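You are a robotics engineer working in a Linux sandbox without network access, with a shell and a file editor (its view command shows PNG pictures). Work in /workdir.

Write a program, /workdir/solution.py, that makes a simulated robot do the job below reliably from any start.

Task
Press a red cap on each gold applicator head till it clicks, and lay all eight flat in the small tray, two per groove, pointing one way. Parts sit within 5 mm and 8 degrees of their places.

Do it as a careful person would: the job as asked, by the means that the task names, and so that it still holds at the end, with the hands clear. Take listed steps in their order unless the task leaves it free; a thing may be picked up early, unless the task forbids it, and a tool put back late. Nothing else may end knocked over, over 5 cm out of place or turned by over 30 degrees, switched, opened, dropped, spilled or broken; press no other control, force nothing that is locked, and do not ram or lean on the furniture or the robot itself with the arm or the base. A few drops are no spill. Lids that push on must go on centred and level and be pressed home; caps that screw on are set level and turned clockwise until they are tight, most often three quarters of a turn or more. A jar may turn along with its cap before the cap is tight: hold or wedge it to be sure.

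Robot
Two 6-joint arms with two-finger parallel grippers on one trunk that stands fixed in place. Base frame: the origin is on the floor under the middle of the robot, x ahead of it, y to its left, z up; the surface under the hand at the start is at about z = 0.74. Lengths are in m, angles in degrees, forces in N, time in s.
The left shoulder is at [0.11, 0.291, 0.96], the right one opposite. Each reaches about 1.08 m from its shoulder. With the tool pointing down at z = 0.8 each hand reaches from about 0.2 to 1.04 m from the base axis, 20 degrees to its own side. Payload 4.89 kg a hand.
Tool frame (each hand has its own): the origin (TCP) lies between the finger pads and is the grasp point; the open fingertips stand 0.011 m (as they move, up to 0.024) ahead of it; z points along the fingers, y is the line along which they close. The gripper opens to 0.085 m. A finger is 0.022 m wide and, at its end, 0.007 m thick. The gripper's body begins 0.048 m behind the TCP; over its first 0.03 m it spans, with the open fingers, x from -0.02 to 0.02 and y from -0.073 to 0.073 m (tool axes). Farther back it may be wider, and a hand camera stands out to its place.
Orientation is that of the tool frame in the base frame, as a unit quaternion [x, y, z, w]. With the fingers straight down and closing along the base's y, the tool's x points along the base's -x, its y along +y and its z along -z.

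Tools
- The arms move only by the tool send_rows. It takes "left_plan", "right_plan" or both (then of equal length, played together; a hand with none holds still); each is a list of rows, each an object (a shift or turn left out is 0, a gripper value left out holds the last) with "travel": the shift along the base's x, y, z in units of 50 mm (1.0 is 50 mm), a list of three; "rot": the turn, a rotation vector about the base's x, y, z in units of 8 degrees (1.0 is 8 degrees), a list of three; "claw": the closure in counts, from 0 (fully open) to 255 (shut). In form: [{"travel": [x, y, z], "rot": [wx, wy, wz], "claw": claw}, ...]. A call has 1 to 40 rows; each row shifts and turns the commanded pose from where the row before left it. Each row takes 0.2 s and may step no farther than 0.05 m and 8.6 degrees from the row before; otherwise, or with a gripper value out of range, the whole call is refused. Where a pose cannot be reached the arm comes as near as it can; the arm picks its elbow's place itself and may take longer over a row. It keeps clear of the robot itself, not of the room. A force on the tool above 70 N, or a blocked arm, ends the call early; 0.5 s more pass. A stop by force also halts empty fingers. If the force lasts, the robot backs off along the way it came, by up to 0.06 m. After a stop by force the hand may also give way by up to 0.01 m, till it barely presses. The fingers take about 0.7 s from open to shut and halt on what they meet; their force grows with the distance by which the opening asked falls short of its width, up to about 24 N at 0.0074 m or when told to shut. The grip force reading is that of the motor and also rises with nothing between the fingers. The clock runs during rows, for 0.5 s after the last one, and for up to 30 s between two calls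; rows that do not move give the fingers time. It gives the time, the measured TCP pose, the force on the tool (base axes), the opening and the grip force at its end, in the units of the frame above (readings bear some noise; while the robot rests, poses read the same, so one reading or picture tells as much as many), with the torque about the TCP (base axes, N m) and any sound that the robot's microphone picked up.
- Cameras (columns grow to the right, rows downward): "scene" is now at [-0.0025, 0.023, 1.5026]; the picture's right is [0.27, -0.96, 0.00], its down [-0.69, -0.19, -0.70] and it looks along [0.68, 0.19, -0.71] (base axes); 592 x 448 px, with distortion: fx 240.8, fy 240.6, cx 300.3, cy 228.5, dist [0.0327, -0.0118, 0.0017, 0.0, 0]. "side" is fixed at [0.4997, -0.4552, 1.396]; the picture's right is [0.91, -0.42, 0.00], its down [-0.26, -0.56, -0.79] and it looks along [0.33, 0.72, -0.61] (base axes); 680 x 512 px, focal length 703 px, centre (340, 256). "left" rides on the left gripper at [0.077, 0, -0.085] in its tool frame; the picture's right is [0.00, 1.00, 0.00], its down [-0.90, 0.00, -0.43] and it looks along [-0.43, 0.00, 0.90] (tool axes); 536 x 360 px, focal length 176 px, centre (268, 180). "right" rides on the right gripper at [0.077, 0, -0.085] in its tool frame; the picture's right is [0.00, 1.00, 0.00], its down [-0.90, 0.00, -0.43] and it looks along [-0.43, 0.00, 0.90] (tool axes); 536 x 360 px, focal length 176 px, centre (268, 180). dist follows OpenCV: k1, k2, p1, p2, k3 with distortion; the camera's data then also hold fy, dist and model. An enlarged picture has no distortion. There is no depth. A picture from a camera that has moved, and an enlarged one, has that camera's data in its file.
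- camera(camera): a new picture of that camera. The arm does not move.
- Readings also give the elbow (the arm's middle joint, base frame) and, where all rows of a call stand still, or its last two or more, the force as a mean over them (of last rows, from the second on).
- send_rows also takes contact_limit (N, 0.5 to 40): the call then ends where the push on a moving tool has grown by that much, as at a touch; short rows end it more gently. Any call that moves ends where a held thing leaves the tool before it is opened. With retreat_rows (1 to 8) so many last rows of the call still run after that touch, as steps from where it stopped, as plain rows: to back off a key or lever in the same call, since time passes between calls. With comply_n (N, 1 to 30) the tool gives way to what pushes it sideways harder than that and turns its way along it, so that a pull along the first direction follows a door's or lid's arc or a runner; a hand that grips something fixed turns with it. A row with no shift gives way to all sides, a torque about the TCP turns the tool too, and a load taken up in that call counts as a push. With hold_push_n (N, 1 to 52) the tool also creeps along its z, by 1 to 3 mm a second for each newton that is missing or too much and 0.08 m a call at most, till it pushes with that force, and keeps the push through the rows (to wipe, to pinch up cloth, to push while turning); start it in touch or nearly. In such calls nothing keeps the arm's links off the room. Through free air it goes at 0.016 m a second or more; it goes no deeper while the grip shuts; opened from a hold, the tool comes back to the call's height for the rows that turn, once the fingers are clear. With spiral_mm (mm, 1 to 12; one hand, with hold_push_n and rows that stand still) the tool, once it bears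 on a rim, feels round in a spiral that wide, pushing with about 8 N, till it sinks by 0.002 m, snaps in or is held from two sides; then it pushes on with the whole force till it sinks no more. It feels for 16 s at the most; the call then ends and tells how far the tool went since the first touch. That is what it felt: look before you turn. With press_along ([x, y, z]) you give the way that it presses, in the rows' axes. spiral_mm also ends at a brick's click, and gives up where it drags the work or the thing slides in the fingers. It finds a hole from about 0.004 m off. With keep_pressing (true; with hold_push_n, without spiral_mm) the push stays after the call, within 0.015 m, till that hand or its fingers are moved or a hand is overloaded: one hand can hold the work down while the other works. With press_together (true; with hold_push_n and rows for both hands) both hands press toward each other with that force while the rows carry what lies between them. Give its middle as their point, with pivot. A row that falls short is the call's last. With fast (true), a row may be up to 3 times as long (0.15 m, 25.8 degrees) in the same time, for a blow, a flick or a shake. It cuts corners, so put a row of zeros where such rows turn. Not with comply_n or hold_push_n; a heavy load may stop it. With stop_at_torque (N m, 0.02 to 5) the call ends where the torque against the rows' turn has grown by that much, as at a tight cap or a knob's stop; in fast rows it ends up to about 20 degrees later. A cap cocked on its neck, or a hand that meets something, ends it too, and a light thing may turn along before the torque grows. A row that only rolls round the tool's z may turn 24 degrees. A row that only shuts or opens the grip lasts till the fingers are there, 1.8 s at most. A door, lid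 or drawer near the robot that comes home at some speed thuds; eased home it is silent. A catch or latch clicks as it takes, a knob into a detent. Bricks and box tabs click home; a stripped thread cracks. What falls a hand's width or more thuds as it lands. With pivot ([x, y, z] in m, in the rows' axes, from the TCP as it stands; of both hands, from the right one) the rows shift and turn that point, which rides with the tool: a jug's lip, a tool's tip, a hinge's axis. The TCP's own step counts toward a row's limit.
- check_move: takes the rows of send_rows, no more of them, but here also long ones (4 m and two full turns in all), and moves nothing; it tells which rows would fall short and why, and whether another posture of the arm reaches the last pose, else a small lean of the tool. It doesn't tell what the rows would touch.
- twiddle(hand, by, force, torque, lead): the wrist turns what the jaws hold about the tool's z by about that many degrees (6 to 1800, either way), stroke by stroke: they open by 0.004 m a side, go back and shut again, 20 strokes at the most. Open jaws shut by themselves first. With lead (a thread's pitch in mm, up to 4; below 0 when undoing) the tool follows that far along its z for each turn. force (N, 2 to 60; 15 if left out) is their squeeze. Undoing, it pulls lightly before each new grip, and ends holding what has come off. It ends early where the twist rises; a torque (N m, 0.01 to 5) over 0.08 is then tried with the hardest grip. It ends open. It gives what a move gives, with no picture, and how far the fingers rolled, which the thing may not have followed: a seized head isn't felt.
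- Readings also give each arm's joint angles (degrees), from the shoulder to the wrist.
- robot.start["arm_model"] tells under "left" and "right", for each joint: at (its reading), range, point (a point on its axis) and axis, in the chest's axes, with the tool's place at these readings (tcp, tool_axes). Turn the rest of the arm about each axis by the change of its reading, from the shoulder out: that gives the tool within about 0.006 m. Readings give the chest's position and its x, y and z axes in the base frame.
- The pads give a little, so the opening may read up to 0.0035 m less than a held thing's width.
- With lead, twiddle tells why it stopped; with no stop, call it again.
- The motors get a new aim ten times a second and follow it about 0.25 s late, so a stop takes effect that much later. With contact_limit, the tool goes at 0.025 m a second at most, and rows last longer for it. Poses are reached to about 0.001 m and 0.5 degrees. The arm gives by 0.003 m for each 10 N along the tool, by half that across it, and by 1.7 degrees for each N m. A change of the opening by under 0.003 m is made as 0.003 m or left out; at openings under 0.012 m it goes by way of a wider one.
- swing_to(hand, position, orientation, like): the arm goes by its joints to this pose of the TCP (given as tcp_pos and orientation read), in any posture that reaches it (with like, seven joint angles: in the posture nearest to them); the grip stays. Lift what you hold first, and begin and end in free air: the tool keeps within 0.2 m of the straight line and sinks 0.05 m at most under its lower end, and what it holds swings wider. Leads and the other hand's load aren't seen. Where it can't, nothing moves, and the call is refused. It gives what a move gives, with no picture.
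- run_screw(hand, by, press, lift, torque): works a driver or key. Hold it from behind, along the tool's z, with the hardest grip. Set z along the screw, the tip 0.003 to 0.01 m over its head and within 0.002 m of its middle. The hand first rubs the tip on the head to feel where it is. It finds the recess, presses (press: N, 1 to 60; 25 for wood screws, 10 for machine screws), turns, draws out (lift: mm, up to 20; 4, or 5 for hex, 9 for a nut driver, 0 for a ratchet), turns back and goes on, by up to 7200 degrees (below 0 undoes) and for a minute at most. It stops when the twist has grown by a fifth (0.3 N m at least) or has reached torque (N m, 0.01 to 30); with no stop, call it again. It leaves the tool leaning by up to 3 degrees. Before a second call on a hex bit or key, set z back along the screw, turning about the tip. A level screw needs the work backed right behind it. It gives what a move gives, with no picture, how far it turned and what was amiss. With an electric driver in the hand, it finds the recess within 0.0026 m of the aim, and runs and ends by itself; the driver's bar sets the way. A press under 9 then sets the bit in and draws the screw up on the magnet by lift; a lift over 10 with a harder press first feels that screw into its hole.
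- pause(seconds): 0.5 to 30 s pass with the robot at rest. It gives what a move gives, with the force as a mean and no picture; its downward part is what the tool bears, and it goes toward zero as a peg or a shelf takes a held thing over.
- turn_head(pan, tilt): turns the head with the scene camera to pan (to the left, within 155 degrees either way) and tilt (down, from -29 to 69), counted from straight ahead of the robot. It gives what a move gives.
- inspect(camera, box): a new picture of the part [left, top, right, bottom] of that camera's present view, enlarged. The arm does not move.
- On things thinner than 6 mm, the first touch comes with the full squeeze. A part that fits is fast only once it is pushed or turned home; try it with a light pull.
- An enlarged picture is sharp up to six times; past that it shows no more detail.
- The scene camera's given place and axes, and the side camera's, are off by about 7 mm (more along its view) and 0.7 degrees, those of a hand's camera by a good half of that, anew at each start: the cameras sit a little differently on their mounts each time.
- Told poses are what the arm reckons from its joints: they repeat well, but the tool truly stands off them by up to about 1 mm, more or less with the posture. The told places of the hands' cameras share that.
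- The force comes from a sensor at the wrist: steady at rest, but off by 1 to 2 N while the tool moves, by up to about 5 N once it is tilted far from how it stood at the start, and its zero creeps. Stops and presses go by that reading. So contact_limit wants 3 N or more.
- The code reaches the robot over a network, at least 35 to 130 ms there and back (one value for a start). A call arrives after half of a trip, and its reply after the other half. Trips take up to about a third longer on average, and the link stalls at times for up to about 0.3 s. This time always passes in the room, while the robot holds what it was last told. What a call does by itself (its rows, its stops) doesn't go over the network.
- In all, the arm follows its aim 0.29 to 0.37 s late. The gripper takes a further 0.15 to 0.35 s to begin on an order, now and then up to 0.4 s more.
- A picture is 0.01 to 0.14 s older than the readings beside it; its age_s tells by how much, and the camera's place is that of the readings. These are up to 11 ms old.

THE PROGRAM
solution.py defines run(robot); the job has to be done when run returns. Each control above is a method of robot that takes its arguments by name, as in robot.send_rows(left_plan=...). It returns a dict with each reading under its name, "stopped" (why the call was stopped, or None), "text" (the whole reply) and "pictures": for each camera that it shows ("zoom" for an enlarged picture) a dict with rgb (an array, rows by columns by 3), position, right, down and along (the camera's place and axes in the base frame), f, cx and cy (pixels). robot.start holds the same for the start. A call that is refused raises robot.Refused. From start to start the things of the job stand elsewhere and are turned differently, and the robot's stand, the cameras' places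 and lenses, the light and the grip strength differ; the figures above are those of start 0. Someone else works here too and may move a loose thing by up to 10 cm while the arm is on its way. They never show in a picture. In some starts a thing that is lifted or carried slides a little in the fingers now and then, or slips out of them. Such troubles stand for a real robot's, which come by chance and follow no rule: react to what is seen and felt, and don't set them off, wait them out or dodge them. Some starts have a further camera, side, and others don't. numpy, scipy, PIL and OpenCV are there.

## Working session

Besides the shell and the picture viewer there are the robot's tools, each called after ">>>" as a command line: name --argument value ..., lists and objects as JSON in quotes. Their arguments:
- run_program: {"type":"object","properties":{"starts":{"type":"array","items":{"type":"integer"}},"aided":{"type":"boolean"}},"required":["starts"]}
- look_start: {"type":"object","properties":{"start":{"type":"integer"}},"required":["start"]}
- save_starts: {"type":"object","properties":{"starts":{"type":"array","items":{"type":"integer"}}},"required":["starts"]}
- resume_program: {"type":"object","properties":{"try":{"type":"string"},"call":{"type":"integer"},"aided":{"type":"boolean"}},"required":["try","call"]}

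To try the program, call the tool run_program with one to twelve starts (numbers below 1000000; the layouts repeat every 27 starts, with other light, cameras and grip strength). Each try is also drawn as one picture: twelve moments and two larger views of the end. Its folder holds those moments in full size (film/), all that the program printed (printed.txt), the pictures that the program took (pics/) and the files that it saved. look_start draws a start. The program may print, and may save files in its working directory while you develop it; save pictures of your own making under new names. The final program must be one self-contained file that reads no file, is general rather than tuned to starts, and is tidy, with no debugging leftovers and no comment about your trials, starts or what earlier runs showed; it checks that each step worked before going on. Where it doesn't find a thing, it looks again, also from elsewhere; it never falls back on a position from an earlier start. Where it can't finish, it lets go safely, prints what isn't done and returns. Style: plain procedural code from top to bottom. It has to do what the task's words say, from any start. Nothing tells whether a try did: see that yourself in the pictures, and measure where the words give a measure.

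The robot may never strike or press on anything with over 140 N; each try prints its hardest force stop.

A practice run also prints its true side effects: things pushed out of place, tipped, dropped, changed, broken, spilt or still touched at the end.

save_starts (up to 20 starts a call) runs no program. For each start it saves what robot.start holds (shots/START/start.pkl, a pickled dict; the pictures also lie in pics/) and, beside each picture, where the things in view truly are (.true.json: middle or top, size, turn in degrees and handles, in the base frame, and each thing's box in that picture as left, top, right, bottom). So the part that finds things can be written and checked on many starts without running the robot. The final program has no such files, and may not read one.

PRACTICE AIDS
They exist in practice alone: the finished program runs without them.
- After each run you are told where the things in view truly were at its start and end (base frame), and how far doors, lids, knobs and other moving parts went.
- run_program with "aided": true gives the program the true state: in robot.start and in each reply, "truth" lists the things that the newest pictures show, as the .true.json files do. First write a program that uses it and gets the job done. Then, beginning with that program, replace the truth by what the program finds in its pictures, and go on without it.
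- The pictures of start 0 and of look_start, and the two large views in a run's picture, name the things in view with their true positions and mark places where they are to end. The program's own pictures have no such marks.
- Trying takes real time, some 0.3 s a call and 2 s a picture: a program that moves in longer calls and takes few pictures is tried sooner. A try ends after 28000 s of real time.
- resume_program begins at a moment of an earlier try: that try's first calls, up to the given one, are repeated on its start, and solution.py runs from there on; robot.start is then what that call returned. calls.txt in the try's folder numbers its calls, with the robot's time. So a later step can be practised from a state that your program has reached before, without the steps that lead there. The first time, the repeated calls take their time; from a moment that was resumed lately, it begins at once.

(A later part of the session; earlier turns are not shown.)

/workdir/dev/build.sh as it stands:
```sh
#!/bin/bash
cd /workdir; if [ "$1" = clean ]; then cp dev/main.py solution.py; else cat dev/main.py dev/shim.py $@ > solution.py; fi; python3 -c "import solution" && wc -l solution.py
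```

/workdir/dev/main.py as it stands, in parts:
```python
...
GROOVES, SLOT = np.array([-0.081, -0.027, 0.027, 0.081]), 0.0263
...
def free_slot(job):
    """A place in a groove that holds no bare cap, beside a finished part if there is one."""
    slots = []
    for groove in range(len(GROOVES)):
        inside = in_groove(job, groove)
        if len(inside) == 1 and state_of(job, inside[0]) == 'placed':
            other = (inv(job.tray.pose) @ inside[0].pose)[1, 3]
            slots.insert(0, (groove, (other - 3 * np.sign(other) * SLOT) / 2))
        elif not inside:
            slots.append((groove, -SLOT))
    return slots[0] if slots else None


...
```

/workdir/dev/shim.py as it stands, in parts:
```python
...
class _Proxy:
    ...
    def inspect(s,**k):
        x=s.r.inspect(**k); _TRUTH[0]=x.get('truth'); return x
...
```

View /workdir/start0/pics/000_side.png

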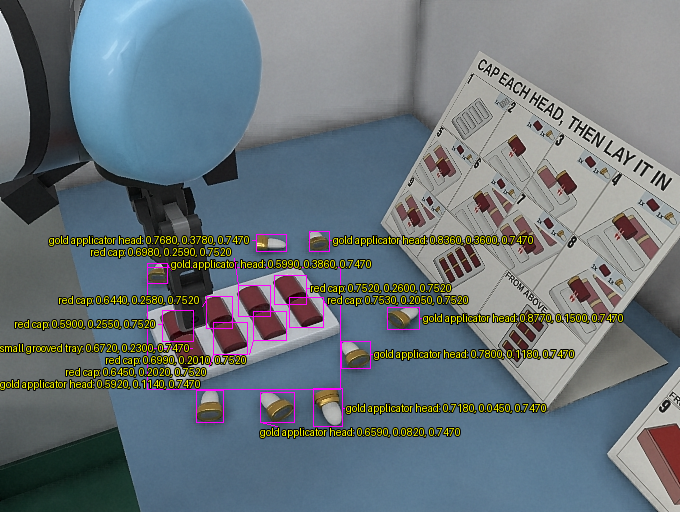

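>>> run_program --starts '[517,521,524,525,526,527,528,529]' --aided true

```text
start 517: the program ran to its end; ended at 1222 s after 577 calls; force stops 0; side effects: none; picture: runs/025_start517/film.png
truly, at the start (base frame, m): small grooved tray middle [0.711, 0.152, 0.747], turned -92.0 degrees; gold applicator head middle [0.685, 0.392, 0.747], turned 99.0 degrees; gold applicator head middle [0.55, 0.059, 0.747], turned -14.0 degrees; gold applicator head middle [0.742, 0.285, 0.747], turned 79.0 degrees; gold applicator head middle [0.639, -0.029, 0.747], turned 132.0 degrees; gold applicator head middle [0.755, 0.394, 0.747], turned 127.0 degrees; gold applicator head middle [0.872, -0.008, 0.747], turned 90.0 degrees; gold applicator head middle [0.548, 0.209, 0.747], turned 76.0 degrees; gold applicator head middle [0.875, 0.215, 0.747], turned 165.0 degrees; red cap middle [0.793, 0.177, 0.752], turned -2.0 degrees; red cap middle [0.791, 0.123, 0.752], turned -2.0 degrees; red cap middle [0.739, 0.179, 0.752], turned -2.0 degrees; red cap middle [0.737, 0.122, 0.752], turned -2.0 degrees; red cap middle [0.685, 0.182, 0.752], turned -2.0 degrees; red cap middle [0.683, 0.126, 0.752], turned -2.0 degrees; red cap middle [0.631, 0.182, 0.752], turned -2.0 degrees
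truly, at the end (base frame, m): small grooved tray middle [0.712, 0.157, 0.747], turned -92.0 degrees; gold applicator head middle [0.686, 0.187, 0.752], turned -2.0 degrees; gold applicator head middle [0.684, 0.134, 0.752], turned -2.0 degrees; gold applicator head middle [0.794, 0.185, 0.752], turned -2.0 degrees; gold applicator head middle [0.738, 0.133, 0.752], turned -2.0 degrees; gold applicator head middle [0.74, 0.185, 0.752], turned -2.0 degrees; gold applicator head middle [0.792, 0.132, 0.752], turned -2.0 degrees; gold applicator head middle [0.632, 0.189, 0.752], turned -2.0 degrees; gold applicator head middle [0.63, 0.136, 0.752], turned -2.0 degrees; red cap middle [0.793, 0.178, 0.752], turned -2.0 degrees; red cap middle [0.792, 0.124, 0.752], turned -2.0 degrees; red cap middle [0.739, 0.178, 0.752], turned -2.0 degrees; red cap middle [0.738, 0.126, 0.752], turned -2.0 degrees; red cap middle [0.685, 0.18, 0.752], turned -2.0 degrees; red cap middle [0.684, 0.127, 0.752], turned -2.0 degrees; red cap middle [0.632, 0.182, 0.752], turned -2.0 degrees
Hitch: the part slipped out of the fingers
Hitch: the part slipped out of the fingers
Hitch: the part slipped out of the fingers
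Hitch: the grip on a head failed
Hitch: the part slipped out of the fingers
Hitch: the part slipped out of the fingers
All eight heads are capped and lie in the tray.

start 521: the program ran to its end; ended at 1234 s after 612 calls; force stops 0; side effects: none; picture: runs/025_start521/film.png
truly, at the start (base frame, m): small grooved tray middle [0.746, 0.28, 0.747], turned -90.0 degrees; gold applicator head middle [0.801, 0.155, 0.747], turned -121.0 degrees; gold applicator head middle [0.702, 0.447, 0.747], turned -51.0 degrees; gold applicator head middle [0.77, 0.43, 0.747], turned -15.0 degrees; gold applicator head middle [0.736, 0.013, 0.747], turned -44.0 degrees; gold applicator head middle [0.593, 0.308, 0.747], turned 37.0 degrees; gold applicator head middle [0.708, 0.143, 0.747], turned 95.0 degrees; gold applicator head middle [0.925, 0.18, 0.747], turned 107.0 degrees; gold applicator head middle [0.909, 0.309, 0.747], turned -58.0 degrees; red cap middle [0.827, 0.307, 0.752], turned 0.0 degrees; red cap middle [0.827, 0.253, 0.752], turned 0.0 degrees; red cap middle [0.773, 0.308, 0.752], turned 0.0 degrees; red cap middle [0.773, 0.25, 0.752], turned 0.0 degrees; red cap middle [0.719, 0.309, 0.752], turned 0.0 degrees; red cap middle [0.719, 0.252, 0.752], turned 0.0 degrees; red cap middle [0.665, 0.307, 0.752], turned 0.0 degrees
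truly, at the end (base frame, m): small grooved tray middle [0.746, 0.28, 0.747], turned -90.0 degrees; gold applicator head middle [0.773, 0.31, 0.752], turned 0.0 degrees; gold applicator head middle [0.827, 0.309, 0.752], turned 0.0 degrees; gold applicator head middle [0.773, 0.257, 0.752], turned 0.0 degrees; gold applicator head middle [0.665, 0.309, 0.752], turned 0.0 degrees; gold applicator head middle [0.719, 0.256, 0.752], turned 0.0 degrees; gold applicator head middle [0.665, 0.256, 0.752], turned 0.0 degrees; gold applicator head middle [0.719, 0.31, 0.752], turned 0.0 degrees; gold applicator head middle [0.827, 0.256, 0.752], turned 0.0 degrees; red cap middle [0.827, 0.302, 0.752], turned 0.0 degrees; red cap middle [0.827, 0.249, 0.752], turned 0.0 degrees; red cap middle [0.773, 0.303, 0.752], turned 0.0 degrees; red cap middle [0.773, 0.249, 0.752], turned 0.0 degrees; red cap middle [0.719, 0.249, 0.752], turned 0.0 degrees; red cap middle [0.719, 0.302, 0.752], turned 0.0 degrees; red cap middle [0.665, 0.302, 0.752], turned 0.0 degrees
Hitch: the part slipped out of the fingers
Hitch: the part slipped out of the fingers
Hitch: the part slipped out of the fingers
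Hitch: the grip on a head failed
Hitch: the part slipped out of the fingers
Hitch: the part slipped out of the fingers
Hitch: the part slipped out of the fingers
All eight heads are capped and lie in the tray.

start 524: the program ran to its end; ended at 1182 s after 547 calls; force stops 0; side effects: none; picture: runs/025_start524/film.png
truly, at the start (base frame, m): small grooved tray middle [0.446, 0.18, 0.747], turned -90.0 degrees; gold applicator head middle [0.399, 0.375, 0.747], turned -110.0 degrees; gold applicator head middle [0.283, 0.298, 0.747], turned 42.0 degrees; gold applicator head middle [0.293, 0.067, 0.747], turned -26.0 degrees; gold applicator head middle [0.283, 0.175, 0.747], turned -26.0 degrees; gold applicator head middle [0.631, 0.208, 0.747], turned 17.0 degrees; gold applicator head middle [0.616, 0.34, 0.747], turned -32.0 degrees; gold applicator head middle [0.409, 0.3, 0.747], turned -159.0 degrees; gold applicator head middle [0.403, 0.051, 0.747], turned -57.0 degrees; red cap middle [0.527, 0.207, 0.752], turned 0.0 degrees; red cap middle [0.527, 0.153, 0.752], turned 0.0 degrees; red cap middle [0.473, 0.208, 0.752], turned 0.0 degrees; red cap middle [0.473, 0.15, 0.752], turned 0.0 degrees; red cap middle [0.419, 0.209, 0.752], turned 0.0 degrees; red cap middle [0.419, 0.152, 0.752], turned 0.0 degrees; red cap middle [0.365, 0.207, 0.752], turned 0.0 degrees
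truly, at the end (base frame, m): small grooved tray middle [0.441, 0.184, 0.747], turned -97.0 degrees; gold applicator head middle [0.472, 0.212, 0.752], turned 173.0 degrees; gold applicator head middle [0.412, 0.163, 0.752], turned -7.0 degrees; gold applicator head middle [0.465, 0.157, 0.752], turned -7.0 degrees; gold applicator head middle [0.418, 0.217, 0.752], turned -7.0 degrees; gold applicator head middle [0.364, 0.224, 0.752], turned -7.0 degrees; gold applicator head middle [0.525, 0.204, 0.752], turned -7.0 degrees; gold applicator head middle [0.358, 0.171, 0.752], turned -7.0 degrees; gold applicator head middle [0.519, 0.152, 0.752], turned -7.0 degrees; red cap middle [0.525, 0.197, 0.752], turned -7.0 degrees; red cap middle [0.518, 0.145, 0.752], turned -7.0 degrees; red cap middle [0.471, 0.204, 0.752], turned 173.0 degrees; red cap middle [0.464, 0.149, 0.752], turned -7.0 degrees; red cap middle [0.417, 0.21, 0.752], turned -7.0 degrees; red cap middle [0.411, 0.156, 0.752], turned -7.0 degrees; red cap middle [0.364, 0.217, 0.752], turned -7.0 degrees
Hitch: the part slipped out of the fingers
Hitch: the part slipped out of the fingers
Hitch: the part slipped out of the fingers
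Hitch: the part slipped out of the fingers
Hitch: the part slipped out of the fingers
All eight heads are capped and lie in the tray.

start 525: the program ran to its end; ended at 1151 s after 544 calls; force stops 0; side effects: none; picture: runs/025_start525/film.png
truly, at the start (base frame, m): small grooved tray middle [0.725, 0.172, 0.747], turned -92.0 degrees; gold applicator head middle [0.719, 0.481, 0.747], turned -104.0 degrees; gold applicator head middle [0.713, 0.329, 0.747], turned 161.0 degrees; gold applicator head middle [0.676, 0.401, 0.747], turned -2.0 degrees; gold applicator head middle [0.633, 0.327, 0.747], turned -10.0 degrees; gold applicator head middle [0.845, 0.013, 0.747], turned -89.0 degrees; gold applicator head middle [0.689, 0.018, 0.747], turned -144.0 degrees; gold applicator head middle [0.753, 0.033, 0.747], turned -178.0 degrees; gold applicator head middle [0.896, 0.242, 0.747], turned -120.0 degrees; red cap middle [0.807, 0.197, 0.752], turned -2.0 degrees; red cap middle [0.805, 0.143, 0.752], turned -2.0 degrees; red cap middle [0.753, 0.199, 0.752], turned -2.0 degrees; red cap middle [0.751, 0.141, 0.752], turned -2.0 degrees; red cap middle [0.699, 0.201, 0.752], turned -2.0 degrees; red cap middle [0.697, 0.145, 0.752], turned -2.0 degrees; red cap middle [0.645, 0.201, 0.752], turned -2.0 degrees
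truly, at the end (base frame, m): small grooved tray middle [0.715, 0.171, 0.747], turned -91.0 degrees; gold applicator head middle [0.743, 0.201, 0.752], turned -1.0 degrees; gold applicator head middle [0.796, 0.147, 0.752], turned -1.0 degrees; gold applicator head middle [0.688, 0.148, 0.752], turned -1.0 degrees; gold applicator head middle [0.742, 0.148, 0.752], turned -1.0 degrees; gold applicator head middle [0.635, 0.202, 0.752], turned -1.0 degrees; gold applicator head middle [0.689, 0.202, 0.752], turned -1.0 degrees; gold applicator head middle [0.633, 0.149, 0.753], turned -1.0 degrees; gold applicator head middle [0.797, 0.199, 0.752], turned -1.0 degrees; red cap middle [0.796, 0.192, 0.752], turned -1.0 degrees; red cap middle [0.796, 0.139, 0.752], turned -1.0 degrees; red cap middle [0.742, 0.193, 0.752], turned -1.0 degrees; red cap middle [0.742, 0.141, 0.752], turned -1.0 degrees; red cap middle [0.688, 0.141, 0.752], turned -1.0 degrees; red cap middle [0.689, 0.195, 0.752], turned -1.0 degrees; red cap middle [0.633, 0.142, 0.753], turned -1.0 degrees
Hitch: the part slipped out of the fingers
Hitch: the part slipped out of the fingers
Hitch: the part slipped out of the fingers
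Hitch: the part slipped out of the fingers
Hitch: the part slipped out of the fingers
Hitch: the part slipped out of the fingers
Hitch: what lies there does not look like a cap
All eight heads are capped and lie in the tray.

start 526: the program ran to its end; ended at 1046 s after 539 calls; force stops 0; side effects: none; picture: runs/025_start526/film.png
truly, at the start (base frame, m): small grooved tray middle [0.796, 0.28, 0.747], turned -90.0 degrees; gold applicator head middle [0.632, 0.28, 0.747], turned -141.0 degrees; gold applicator head middle [0.739, 0.486, 0.747], turned 111.0 degrees; gold applicator head middle [0.642, 0.507, 0.747], turned -79.0 degrees; gold applicator head middle [0.742, 0.403, 0.747], turned 168.0 degrees; gold applicator head middle [0.65, 0.437, 0.747], turned 132.0 degrees; gold applicator head middle [0.816, 0.137, 0.747], turned -117.0 degrees; gold applicator head middle [0.934, 0.17, 0.747], turned -139.0 degrees; gold applicator head middle [0.959, 0.243, 0.747], turned 160.0 degrees; red cap middle [0.877, 0.307, 0.752], turned 0.0 degrees; red cap middle [0.877, 0.253, 0.752], turned 0.0 degrees; red cap middle [0.823, 0.308, 0.752], turned 0.0 degrees; red cap middle [0.823, 0.25, 0.752], turned 0.0 degrees; red cap middle [0.769, 0.309, 0.752], turned 0.0 degrees; red cap middle [0.769, 0.252, 0.752], turned 0.0 degrees; red cap middle [0.715, 0.307, 0.752], turned 0.0 degrees
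truly, at the end (base frame, m): small grooved tray middle [0.797, 0.281, 0.747], turned -90.0 degrees; gold applicator head middle [0.716, 0.257, 0.752], turned 0.0 degrees; gold applicator head middle [0.824, 0.258, 0.752], turned 0.0 degrees; gold applicator head middle [0.77, 0.31, 0.752], turned 0.0 degrees; gold applicator head middle [0.878, 0.256, 0.752], turned 0.0 degrees; gold applicator head middle [0.824, 0.31, 0.752], turned 0.0 degrees; gold applicator head middle [0.878, 0.309, 0.752], turned -180.0 degrees; gold applicator head middle [0.77, 0.257, 0.752], turned 0.0 degrees; gold applicator head middle [0.716, 0.31, 0.752], turned 0.0 degrees; red cap middle [0.878, 0.302, 0.752], turned 0.0 degrees; red cap middle [0.878, 0.249, 0.752], turned 0.0 degrees; red cap middle [0.824, 0.303, 0.752], turned 0.0 degrees; red cap middle [0.824, 0.251, 0.752], turned 0.0 degrees; red cap middle [0.77, 0.303, 0.752], turned 0.0 degrees; red cap middle [0.77, 0.249, 0.752], turned 0.0 degrees; red cap middle [0.716, 0.303, 0.752], turned 0.0 degrees
Hitch: the part slipped out of the fingers
Hitch: the part slipped out of the fingers
Hitch: the grip on a head failed
Hitch: the part slipped out of the fingers
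Hitch: the part slipped out of the fingers
Hitch: the part slipped out of the fingers
All eight heads are capped and lie in the tray.

start 527: the program ran to its end; ended at 1152 s after 588 calls; force stops 0; side effects: none; picture: runs/025_start527/film.png
truly, at the start (base frame, m): small grooved tray middle [0.605, 0.266, 0.747], turned -84.0 degrees; gold applicator head middle [0.703, 0.502, 0.747], turned 115.0 degrees; gold applicator head middle [0.607, 0.087, 0.747], turned 151.0 degrees; gold applicator head middle [0.773, 0.341, 0.747], turned -61.0 degrees; gold applicator head middle [0.512, 0.129, 0.747], turned 128.0 degrees; gold applicator head middle [0.686, 0.407, 0.747], turned 44.0 degrees; gold applicator head middle [0.582, 0.433, 0.747], turned 13.0 degrees; gold applicator head middle [0.831, 0.253, 0.747], turned -151.0 degrees; gold applicator head middle [0.77, 0.105, 0.747], turned -155.0 degrees; red cap middle [0.683, 0.302, 0.752], turned 6.0 degrees; red cap middle [0.689, 0.248, 0.752], turned 6.0 degrees; red cap middle [0.629, 0.296, 0.752], turned 6.0 degrees; red cap middle [0.635, 0.239, 0.752], turned 6.0 degrees; red cap middle [0.575, 0.291, 0.752], turned 6.0 degrees; red cap middle [0.581, 0.236, 0.752], turned 6.0 degrees; red cap middle [0.522, 0.284, 0.752], turned 6.0 degrees
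truly, at the end (base frame, m): small grooved tray middle [0.606, 0.266, 0.747], turned -84.0 degrees; gold applicator head middle [0.689, 0.25, 0.752], turned 6.0 degrees; gold applicator head middle [0.683, 0.302, 0.752], turned 6.0 degrees; gold applicator head middle [0.522, 0.288, 0.752], turned 6.0 degrees; gold applicator head middle [0.576, 0.294, 0.752], turned 6.0 degrees; gold applicator head middle [0.528, 0.235, 0.752], turned 6.0 degrees; gold applicator head middle [0.581, 0.241, 0.752], turned 6.0 degrees; gold applicator head middle [0.635, 0.246, 0.752], turned 6.0 degrees; gold applicator head middle [0.629, 0.297, 0.752], turned 6.0 degrees; red cap middle [0.69, 0.243, 0.752], turned 6.0 degrees; red cap middle [0.528, 0.228, 0.752], turned 6.0 degrees; red cap middle [0.636, 0.239, 0.752], turned 6.0 degrees; red cap middle [0.63, 0.29, 0.752], turned 6.0 degrees; red cap middle [0.582, 0.234, 0.752], turned 6.0 degrees; red cap middle [0.684, 0.295, 0.752], turned 6.0 degrees; red cap middle [0.523, 0.281, 0.752], turned 6.0 degrees
Hitch: the part slipped out of the fingers
Hitch: the part slipped out of the fingers
Hitch: the grip on a cap failed
Hitch: the part slipped out of the fingers
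Hitch: the part slipped out of the fingers
Hitch: the part slipped out of the fingers
Hitch: the part did not go down into its groove
Hitch: a cap is not where it was
All eight heads are capped and lie in the tray.

start 528: the program ran to its end; ended at 1050 s after 513 calls; force stops 0; side effects: none; picture: runs/025_start528/film.png
truly, at the start (base frame, m): small grooved tray middle [0.709, 0.186, 0.747], turned -87.0 degrees; gold applicator head middle [0.618, 0.338, 0.747], turned 104.0 degrees; gold applicator head middle [0.808, 0.024, 0.747], turned 61.0 degrees; gold applicator head middle [0.636, 0.457, 0.747], turned 174.0 degrees; gold applicator head middle [0.544, 0.075, 0.747], turned -162.0 degrees; gold applicator head middle [0.837, 0.362, 0.747], turned -52.0 degrees; gold applicator head middle [0.87, 0.177, 0.747], turned 75.0 degrees; gold applicator head middle [0.548, 0.289, 0.747], turned -75.0 degrees; gold applicator head middle [0.552, 0.162, 0.747], turned -21.0 degrees; red cap middle [0.788, 0.218, 0.752], turned 3.0 degrees; red cap middle [0.792, 0.164, 0.752], turned 3.0 degrees; red cap middle [0.734, 0.215, 0.752], turned 3.0 degrees; red cap middle [0.738, 0.158, 0.752], turned 3.0 degrees; red cap middle [0.68, 0.213, 0.752], turned 3.0 degrees; red cap middle [0.684, 0.157, 0.752], turned 3.0 degrees; red cap middle [0.627, 0.208, 0.752], turned 3.0 degrees
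truly, at the end (base frame, m): small grooved tray middle [0.709, 0.19, 0.747], turned -87.0 degrees; gold applicator head middle [0.735, 0.22, 0.752], turned 3.0 degrees; gold applicator head middle [0.791, 0.17, 0.752], turned 3.0 degrees; gold applicator head middle [0.627, 0.216, 0.752], turned 3.0 degrees; gold applicator head middle [0.683, 0.165, 0.752], turned 3.0 degrees; gold applicator head middle [0.789, 0.223, 0.752], turned 3.0 degrees; gold applicator head middle [0.737, 0.168, 0.752], turned 3.0 degrees; gold applicator head middle [0.681, 0.217, 0.752], turned 3.0 degrees; gold applicator head middle [0.629, 0.162, 0.752], turned 3.0 degrees; red cap middle [0.789, 0.216, 0.752], turned 3.0 degrees; red cap middle [0.791, 0.163, 0.752], turned -177.0 degrees; red cap middle [0.735, 0.213, 0.752], turned 3.0 degrees; red cap middle [0.738, 0.161, 0.752], turned 3.0 degrees; red cap middle [0.681, 0.21, 0.752], turned 3.0 degrees; red cap middle [0.684, 0.158, 0.752], turned 3.0 degrees; red cap middle [0.627, 0.209, 0.752], turned 3.0 degrees
Hitch: the part slipped out of the fingers
Hitch: the part slipped out of the fingers
Hitch: the grip on a cap failed
Hitch: the grip on a cap failed
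Hitch: the part slipped out of the fingers
Hitch: the part slipped out of the fingers
All eight heads are capped and lie in the tray.

start 529: the program ran to its end; ended at 1119 s after 562 calls; force stops 0; side effects: none; picture: runs/025_start529/film.png
truly, at the start (base frame, m): small grooved tray middle [0.696, 0.18, 0.747], turned -90.0 degrees; gold applicator head middle [0.58, 0.053, 0.747], turned 5.0 degrees; gold applicator head middle [0.821, 0.049, 0.747], turned 175.0 degrees; gold applicator head middle [0.749, 0.382, 0.747], turned -82.0 degrees; gold applicator head middle [0.551, -0.037, 0.747], turned -127.0 degrees; gold applicator head middle [0.511, 0.203, 0.747], turned -147.0 degrees; gold applicator head middle [0.857, 0.235, 0.747], turned 75.0 degrees; gold applicator head middle [0.642, 0.328, 0.747], turned 148.0 degrees; gold applicator head middle [0.748, 0.0, 0.747], turned 50.0 degrees; red cap middle [0.777, 0.207, 0.752], turned 0.0 degrees; red cap middle [0.777, 0.153, 0.752], turned 0.0 degrees; red cap middle [0.723, 0.208, 0.752], turned 0.0 degrees; red cap middle [0.723, 0.15, 0.752], turned 0.0 degrees; red cap middle [0.669, 0.209, 0.752], turned 0.0 degrees; red cap middle [0.669, 0.152, 0.752], turned 0.0 degrees; red cap middle [0.615, 0.207, 0.752], turned 0.0 degrees
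truly, at the end (base frame, m): small grooved tray middle [0.696, 0.177, 0.747], turned -90.0 degrees; gold applicator head middle [0.669, 0.154, 0.752], turned 0.0 degrees; gold applicator head middle [0.723, 0.206, 0.752], turned 0.0 degrees; gold applicator head middle [0.777, 0.207, 0.752], turned 0.0 degrees; gold applicator head middle [0.615, 0.153, 0.752], turned 0.0 degrees; gold applicator head middle [0.669, 0.206, 0.752], turned 0.0 degrees; gold applicator head middle [0.615, 0.205, 0.752], turned 0.0 degrees; gold applicator head middle [0.723, 0.153, 0.752], turned 0.0 degrees; gold applicator head middle [0.777, 0.154, 0.752], turned 0.0 degrees; red cap middle [0.777, 0.2, 0.752], turned 0.0 degrees; red cap middle [0.777, 0.147, 0.752], turned 0.0 degrees; red cap middle [0.723, 0.146, 0.752], turned 0.0 degrees; red cap middle [0.723, 0.199, 0.752], turned 0.0 degrees; red cap middle [0.669, 0.199, 0.752], turned 0.0 degrees; red cap middle [0.669, 0.147, 0.752], turned 0.0 degrees; red cap middle [0.615, 0.197, 0.752], turned 0.0 degrees
Hitch: the part slipped out of the fingers
Hitch: the part slipped out of the fingers
Hitch: the part slipped out of the fingers
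Hitch: the part slipped out of the fingers
Hitch: the part slipped out of the fingers
All eight heads are capped and lie in the tray.
```

```bash
cd /workdir; ls runs | head -30; ls runs/001*/pics | head -40; ls runs/002*/pics | head -40
```

```text
003_start0
004_start0
005_start0
006_start0
006_start11
006_start14
006_start2
006_start3
006_start4
006_start5
006_start8
007_start0
007_start12
007_start19
007_start2
007_start5
007_start7
008_start0
009_start1
009_start11
009_start5
010_start11
010_start19
010_start2
010_start22
010_start26
010_start7
011_start28
011_start30
011_start31ls: cannot access 'runs/001*/pics': No such file or directory
ls: cannot access 'runs/002*/pics': No such file or directory
```

```bash
cd /workdir; ls runs/003_start0/pics runs/004_start0/pics | head -60; ls pics | head; ls runs | sed 's/_start.*//' | uniq -c
```

```text
runs/003_start0/pics:
000_left.json
000_left.png
000_right.json
000_right.png
000_scene.json
000_scene.png
000_side.json
000_side.png
003_left.json
003_left.png
004_zoom.json
004_zoom.png
005_zoom.json
005_zoom.png
006_zoom.json
006_zoom.png
009_zoom.json
009_zoom.png
010_zoom.json
010_zoom.png
012_zoom.json
012_zoom.png
014_zoom.json
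014_zoom.png
017_zoom.json
017_zoom.png
019_zoom.json
019_zoom.png
021_zoom.json
021_zoom.png
024_zoom.json
024_zoom.png
026_zoom.json
026_zoom.png

runs/004_start0/pics:
000_left.json
000_left.png
000_right.json
000_right.png
000_scene.json
000_scene.png
000_side.json
000_side.png
009_left.json
009_left.png
015_left.json
015_left.png
021_left.json
021_left.png
027_left.json
027_left.png
033_left.json
033_left.png
039_left.json
039_left.png
045_left.json
045_left.png
051_left.json
      1 003
      1 004
      1 005
      8 006
      6 007
      1 008
      3 009
      6 010
     12 011
     12 012
     10 013
     12 021
     12 022
      8 023
      8 024
      8 025
```

```bash
cd /workdir; cat > solution.py <<'E'
def run(robot):
    robot.inspect(camera='side', box=[375,45,680,420])
    robot.inspect(camera='side', box=[420,230,580,380])
    robot.inspect(camera='side', box=[490,260,570,375])
    robot.inspect(camera='side', box=[600,360,680,512])
    robot.turn_head(pan=5, tilt=35)
    robot.inspect(camera='scene', box=[200,130,420,300])
E
```

```text
(no output)
```

>>> run_program --starts '[0]' --aided true

```text
start 0: the program ran to its end; ended at 2 s after 6 calls; force stops 0; side effects: none; picture: runs/026_start0/film.png
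truly, at the start (base frame, m): small grooved tray middle [0.672, 0.23, 0.747], turned -89.0 degrees; gold applicator head middle [0.768, 0.378, 0.747], turned 66.0 degrees; gold applicator head middle [0.592, 0.114, 0.747], turned 163.0 degrees; gold applicator head middle [0.599, 0.386, 0.747], turned 157.0 degrees; gold applicator head middle [0.877, 0.15, 0.747], turned 109.0 degrees; gold applicator head middle [0.718, 0.045, 0.747], turned -5.0 degrees; gold applicator head middle [0.78, 0.118, 0.747], turned 180.0 degrees; gold applicator head middle [0.659, 0.082, 0.747], turned -168.0 degrees; gold applicator head middle [0.836, 0.36, 0.747], turned 169.0 degrees; red cap middle [0.752, 0.26, 0.752], turned 1.0 degrees; red cap middle [0.753, 0.205, 0.752], turned 1.0 degrees; red cap middle [0.698, 0.259, 0.752], turned 1.0 degrees; red cap middle [0.699, 0.201, 0.752], turned 1.0 degrees; red cap middle [0.644, 0.258, 0.752], turned 1.0 degrees; red cap middle [0.645, 0.202, 0.752], turned 1.0 degrees; red cap middle [0.59, 0.255, 0.752], turned 1.0 degrees
truly, at the end (base frame, m): small grooved tray middle [0.672, 0.23, 0.747], turned -89.0 degrees; gold applicator head middle [0.768, 0.378, 0.747], turned 66.0 degrees; gold applicator head middle [0.592, 0.114, 0.747], turned 163.0 degrees; gold applicator head middle [0.599, 0.386, 0.747], turned 157.0 degrees; gold applicator head middle [0.877, 0.15, 0.747], turned 109.0 degrees; gold applicator head middle [0.718, 0.045, 0.747], turned -5.0 degrees; gold applicator head middle [0.78, 0.118, 0.747], turned 180.0 degrees; gold applicator head middle [0.659, 0.082, 0.747], turned -168.0 degrees; gold applicator head middle [0.836, 0.36, 0.747], turned 169.0 degrees; red cap middle [0.752, 0.26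, 0.752], turned 1.0 degrees; red cap middle [0.753, 0.205, 0.752], turned 1.0 degrees; red cap middle [0.698, 0.259, 0.752], turned 1.0 degrees; red cap middle [0.699, 0.201, 0.752], turned 1.0 degrees; red cap middle [0.644, 0.258, 0.752], turned 1.0 degrees; red cap middle [0.645, 0.202, 0.752], turned 1.0 degrees; red cap middle [0.59, 0.255, 0.752], turned 1.0 degrees
```

```bash
cd /workdir; cp dev/main.py solution.py; python3 - <<'E'
import glob,cv2,numpy as np
fs=sorted(glob.glob('runs/026_start0/pics/*zoom.png'))
ims=[cv2.imread(f) for f in fs]; print([i.shape for i in ims])
H=max(i.shape[0] for i in ims); W=max(i.shape[1] for i in ims)
ims=[np.pad(i,((0,H-i.shape[0]),(0,W-i.shape[1]),(0,0))) for i in ims]
ims+= [np.zeros_like(ims[0])]*(6-len(ims))
cv2.imwrite('a.png',np.vstack([np.hstack(ims[:3]),np.hstack(ims[3:6])]))
E
```

```text
[(512, 680, 3), (512, 680, 3), (512, 680, 3), (512, 680, 3), (450, 592, 3)]
```

View /workdir/a.png

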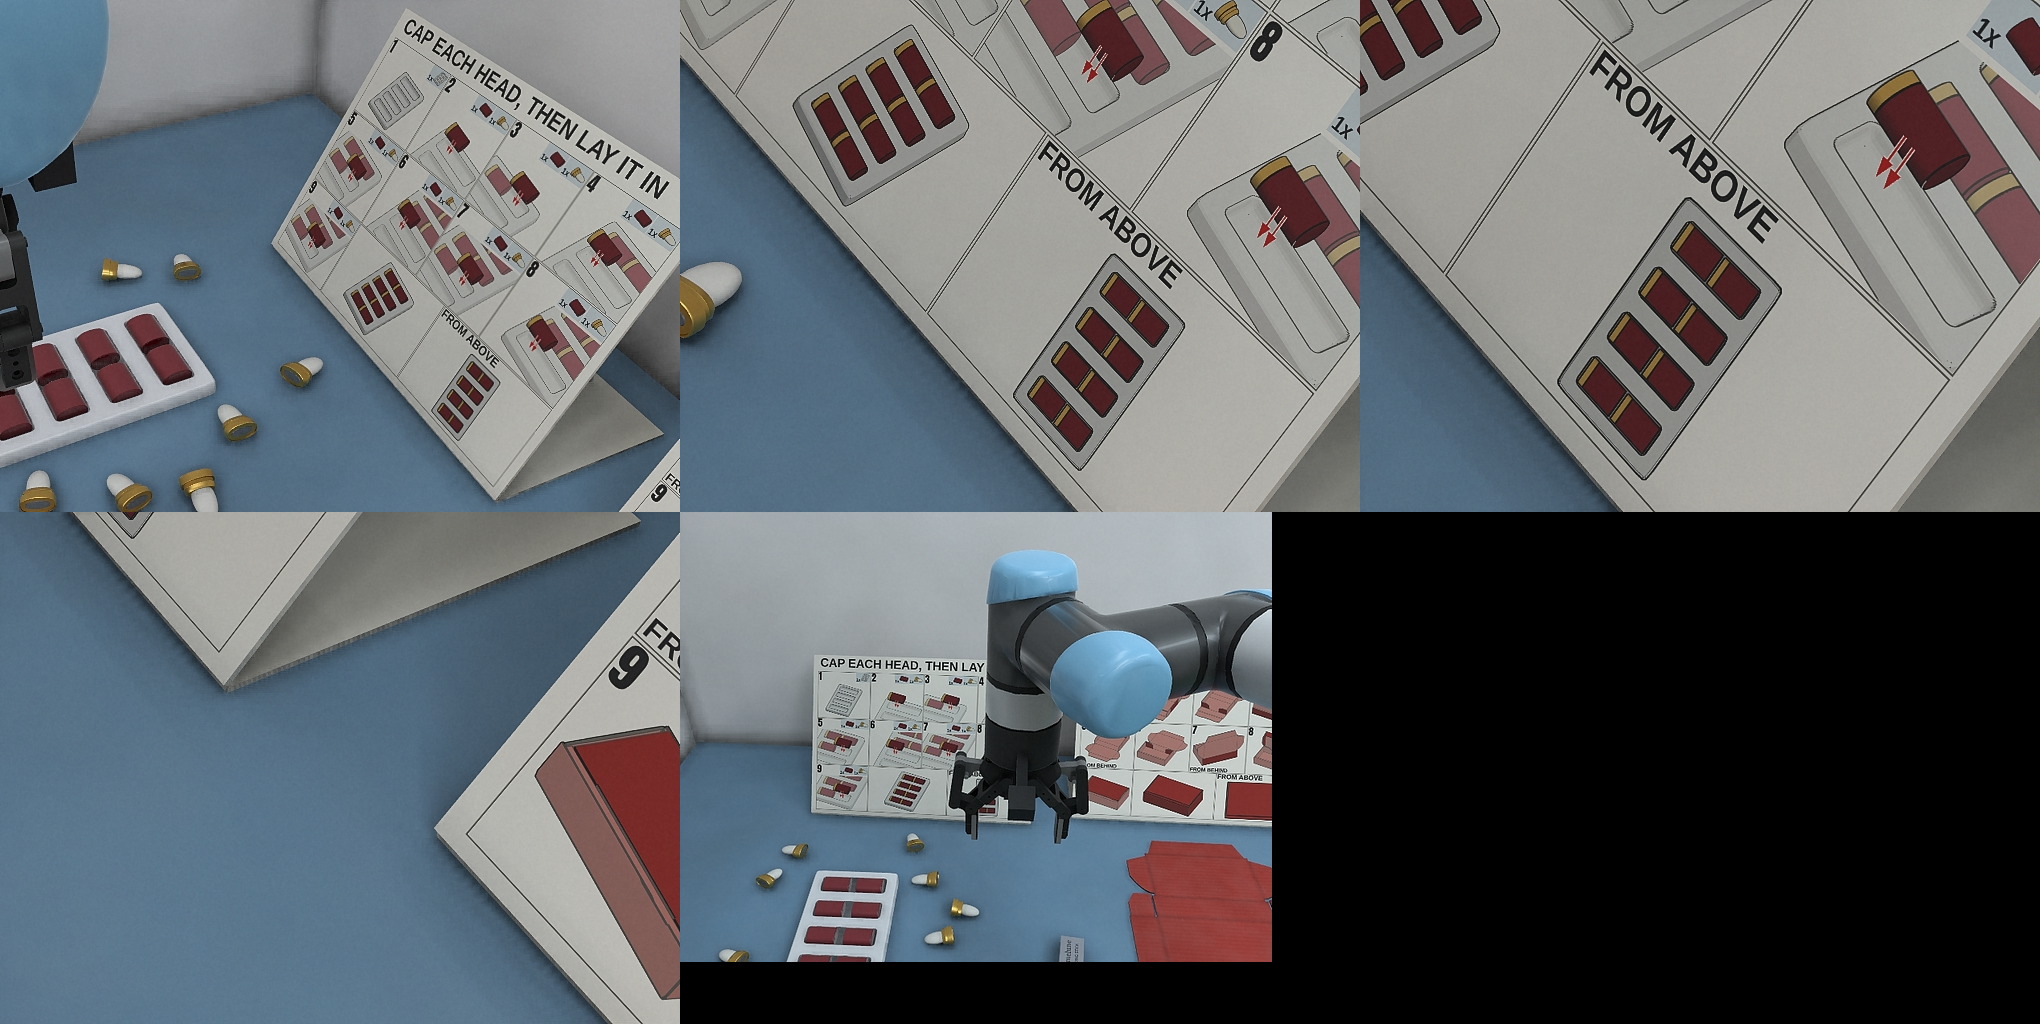

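```bash
cd /workdir; python3 - <<'E'
s=open('dev/main.py').read()
a="slots.append((groove, -SLOT))"
assert s.count(a)==1
s=s.replace(a,"slots.append((groove, SLOT))")
open('dev/main.py','w').write(s)
E
cp dev/main.py dev/main_027.py; bash dev/build.sh dev/faults.py
```

```text
1472 solution.py
```

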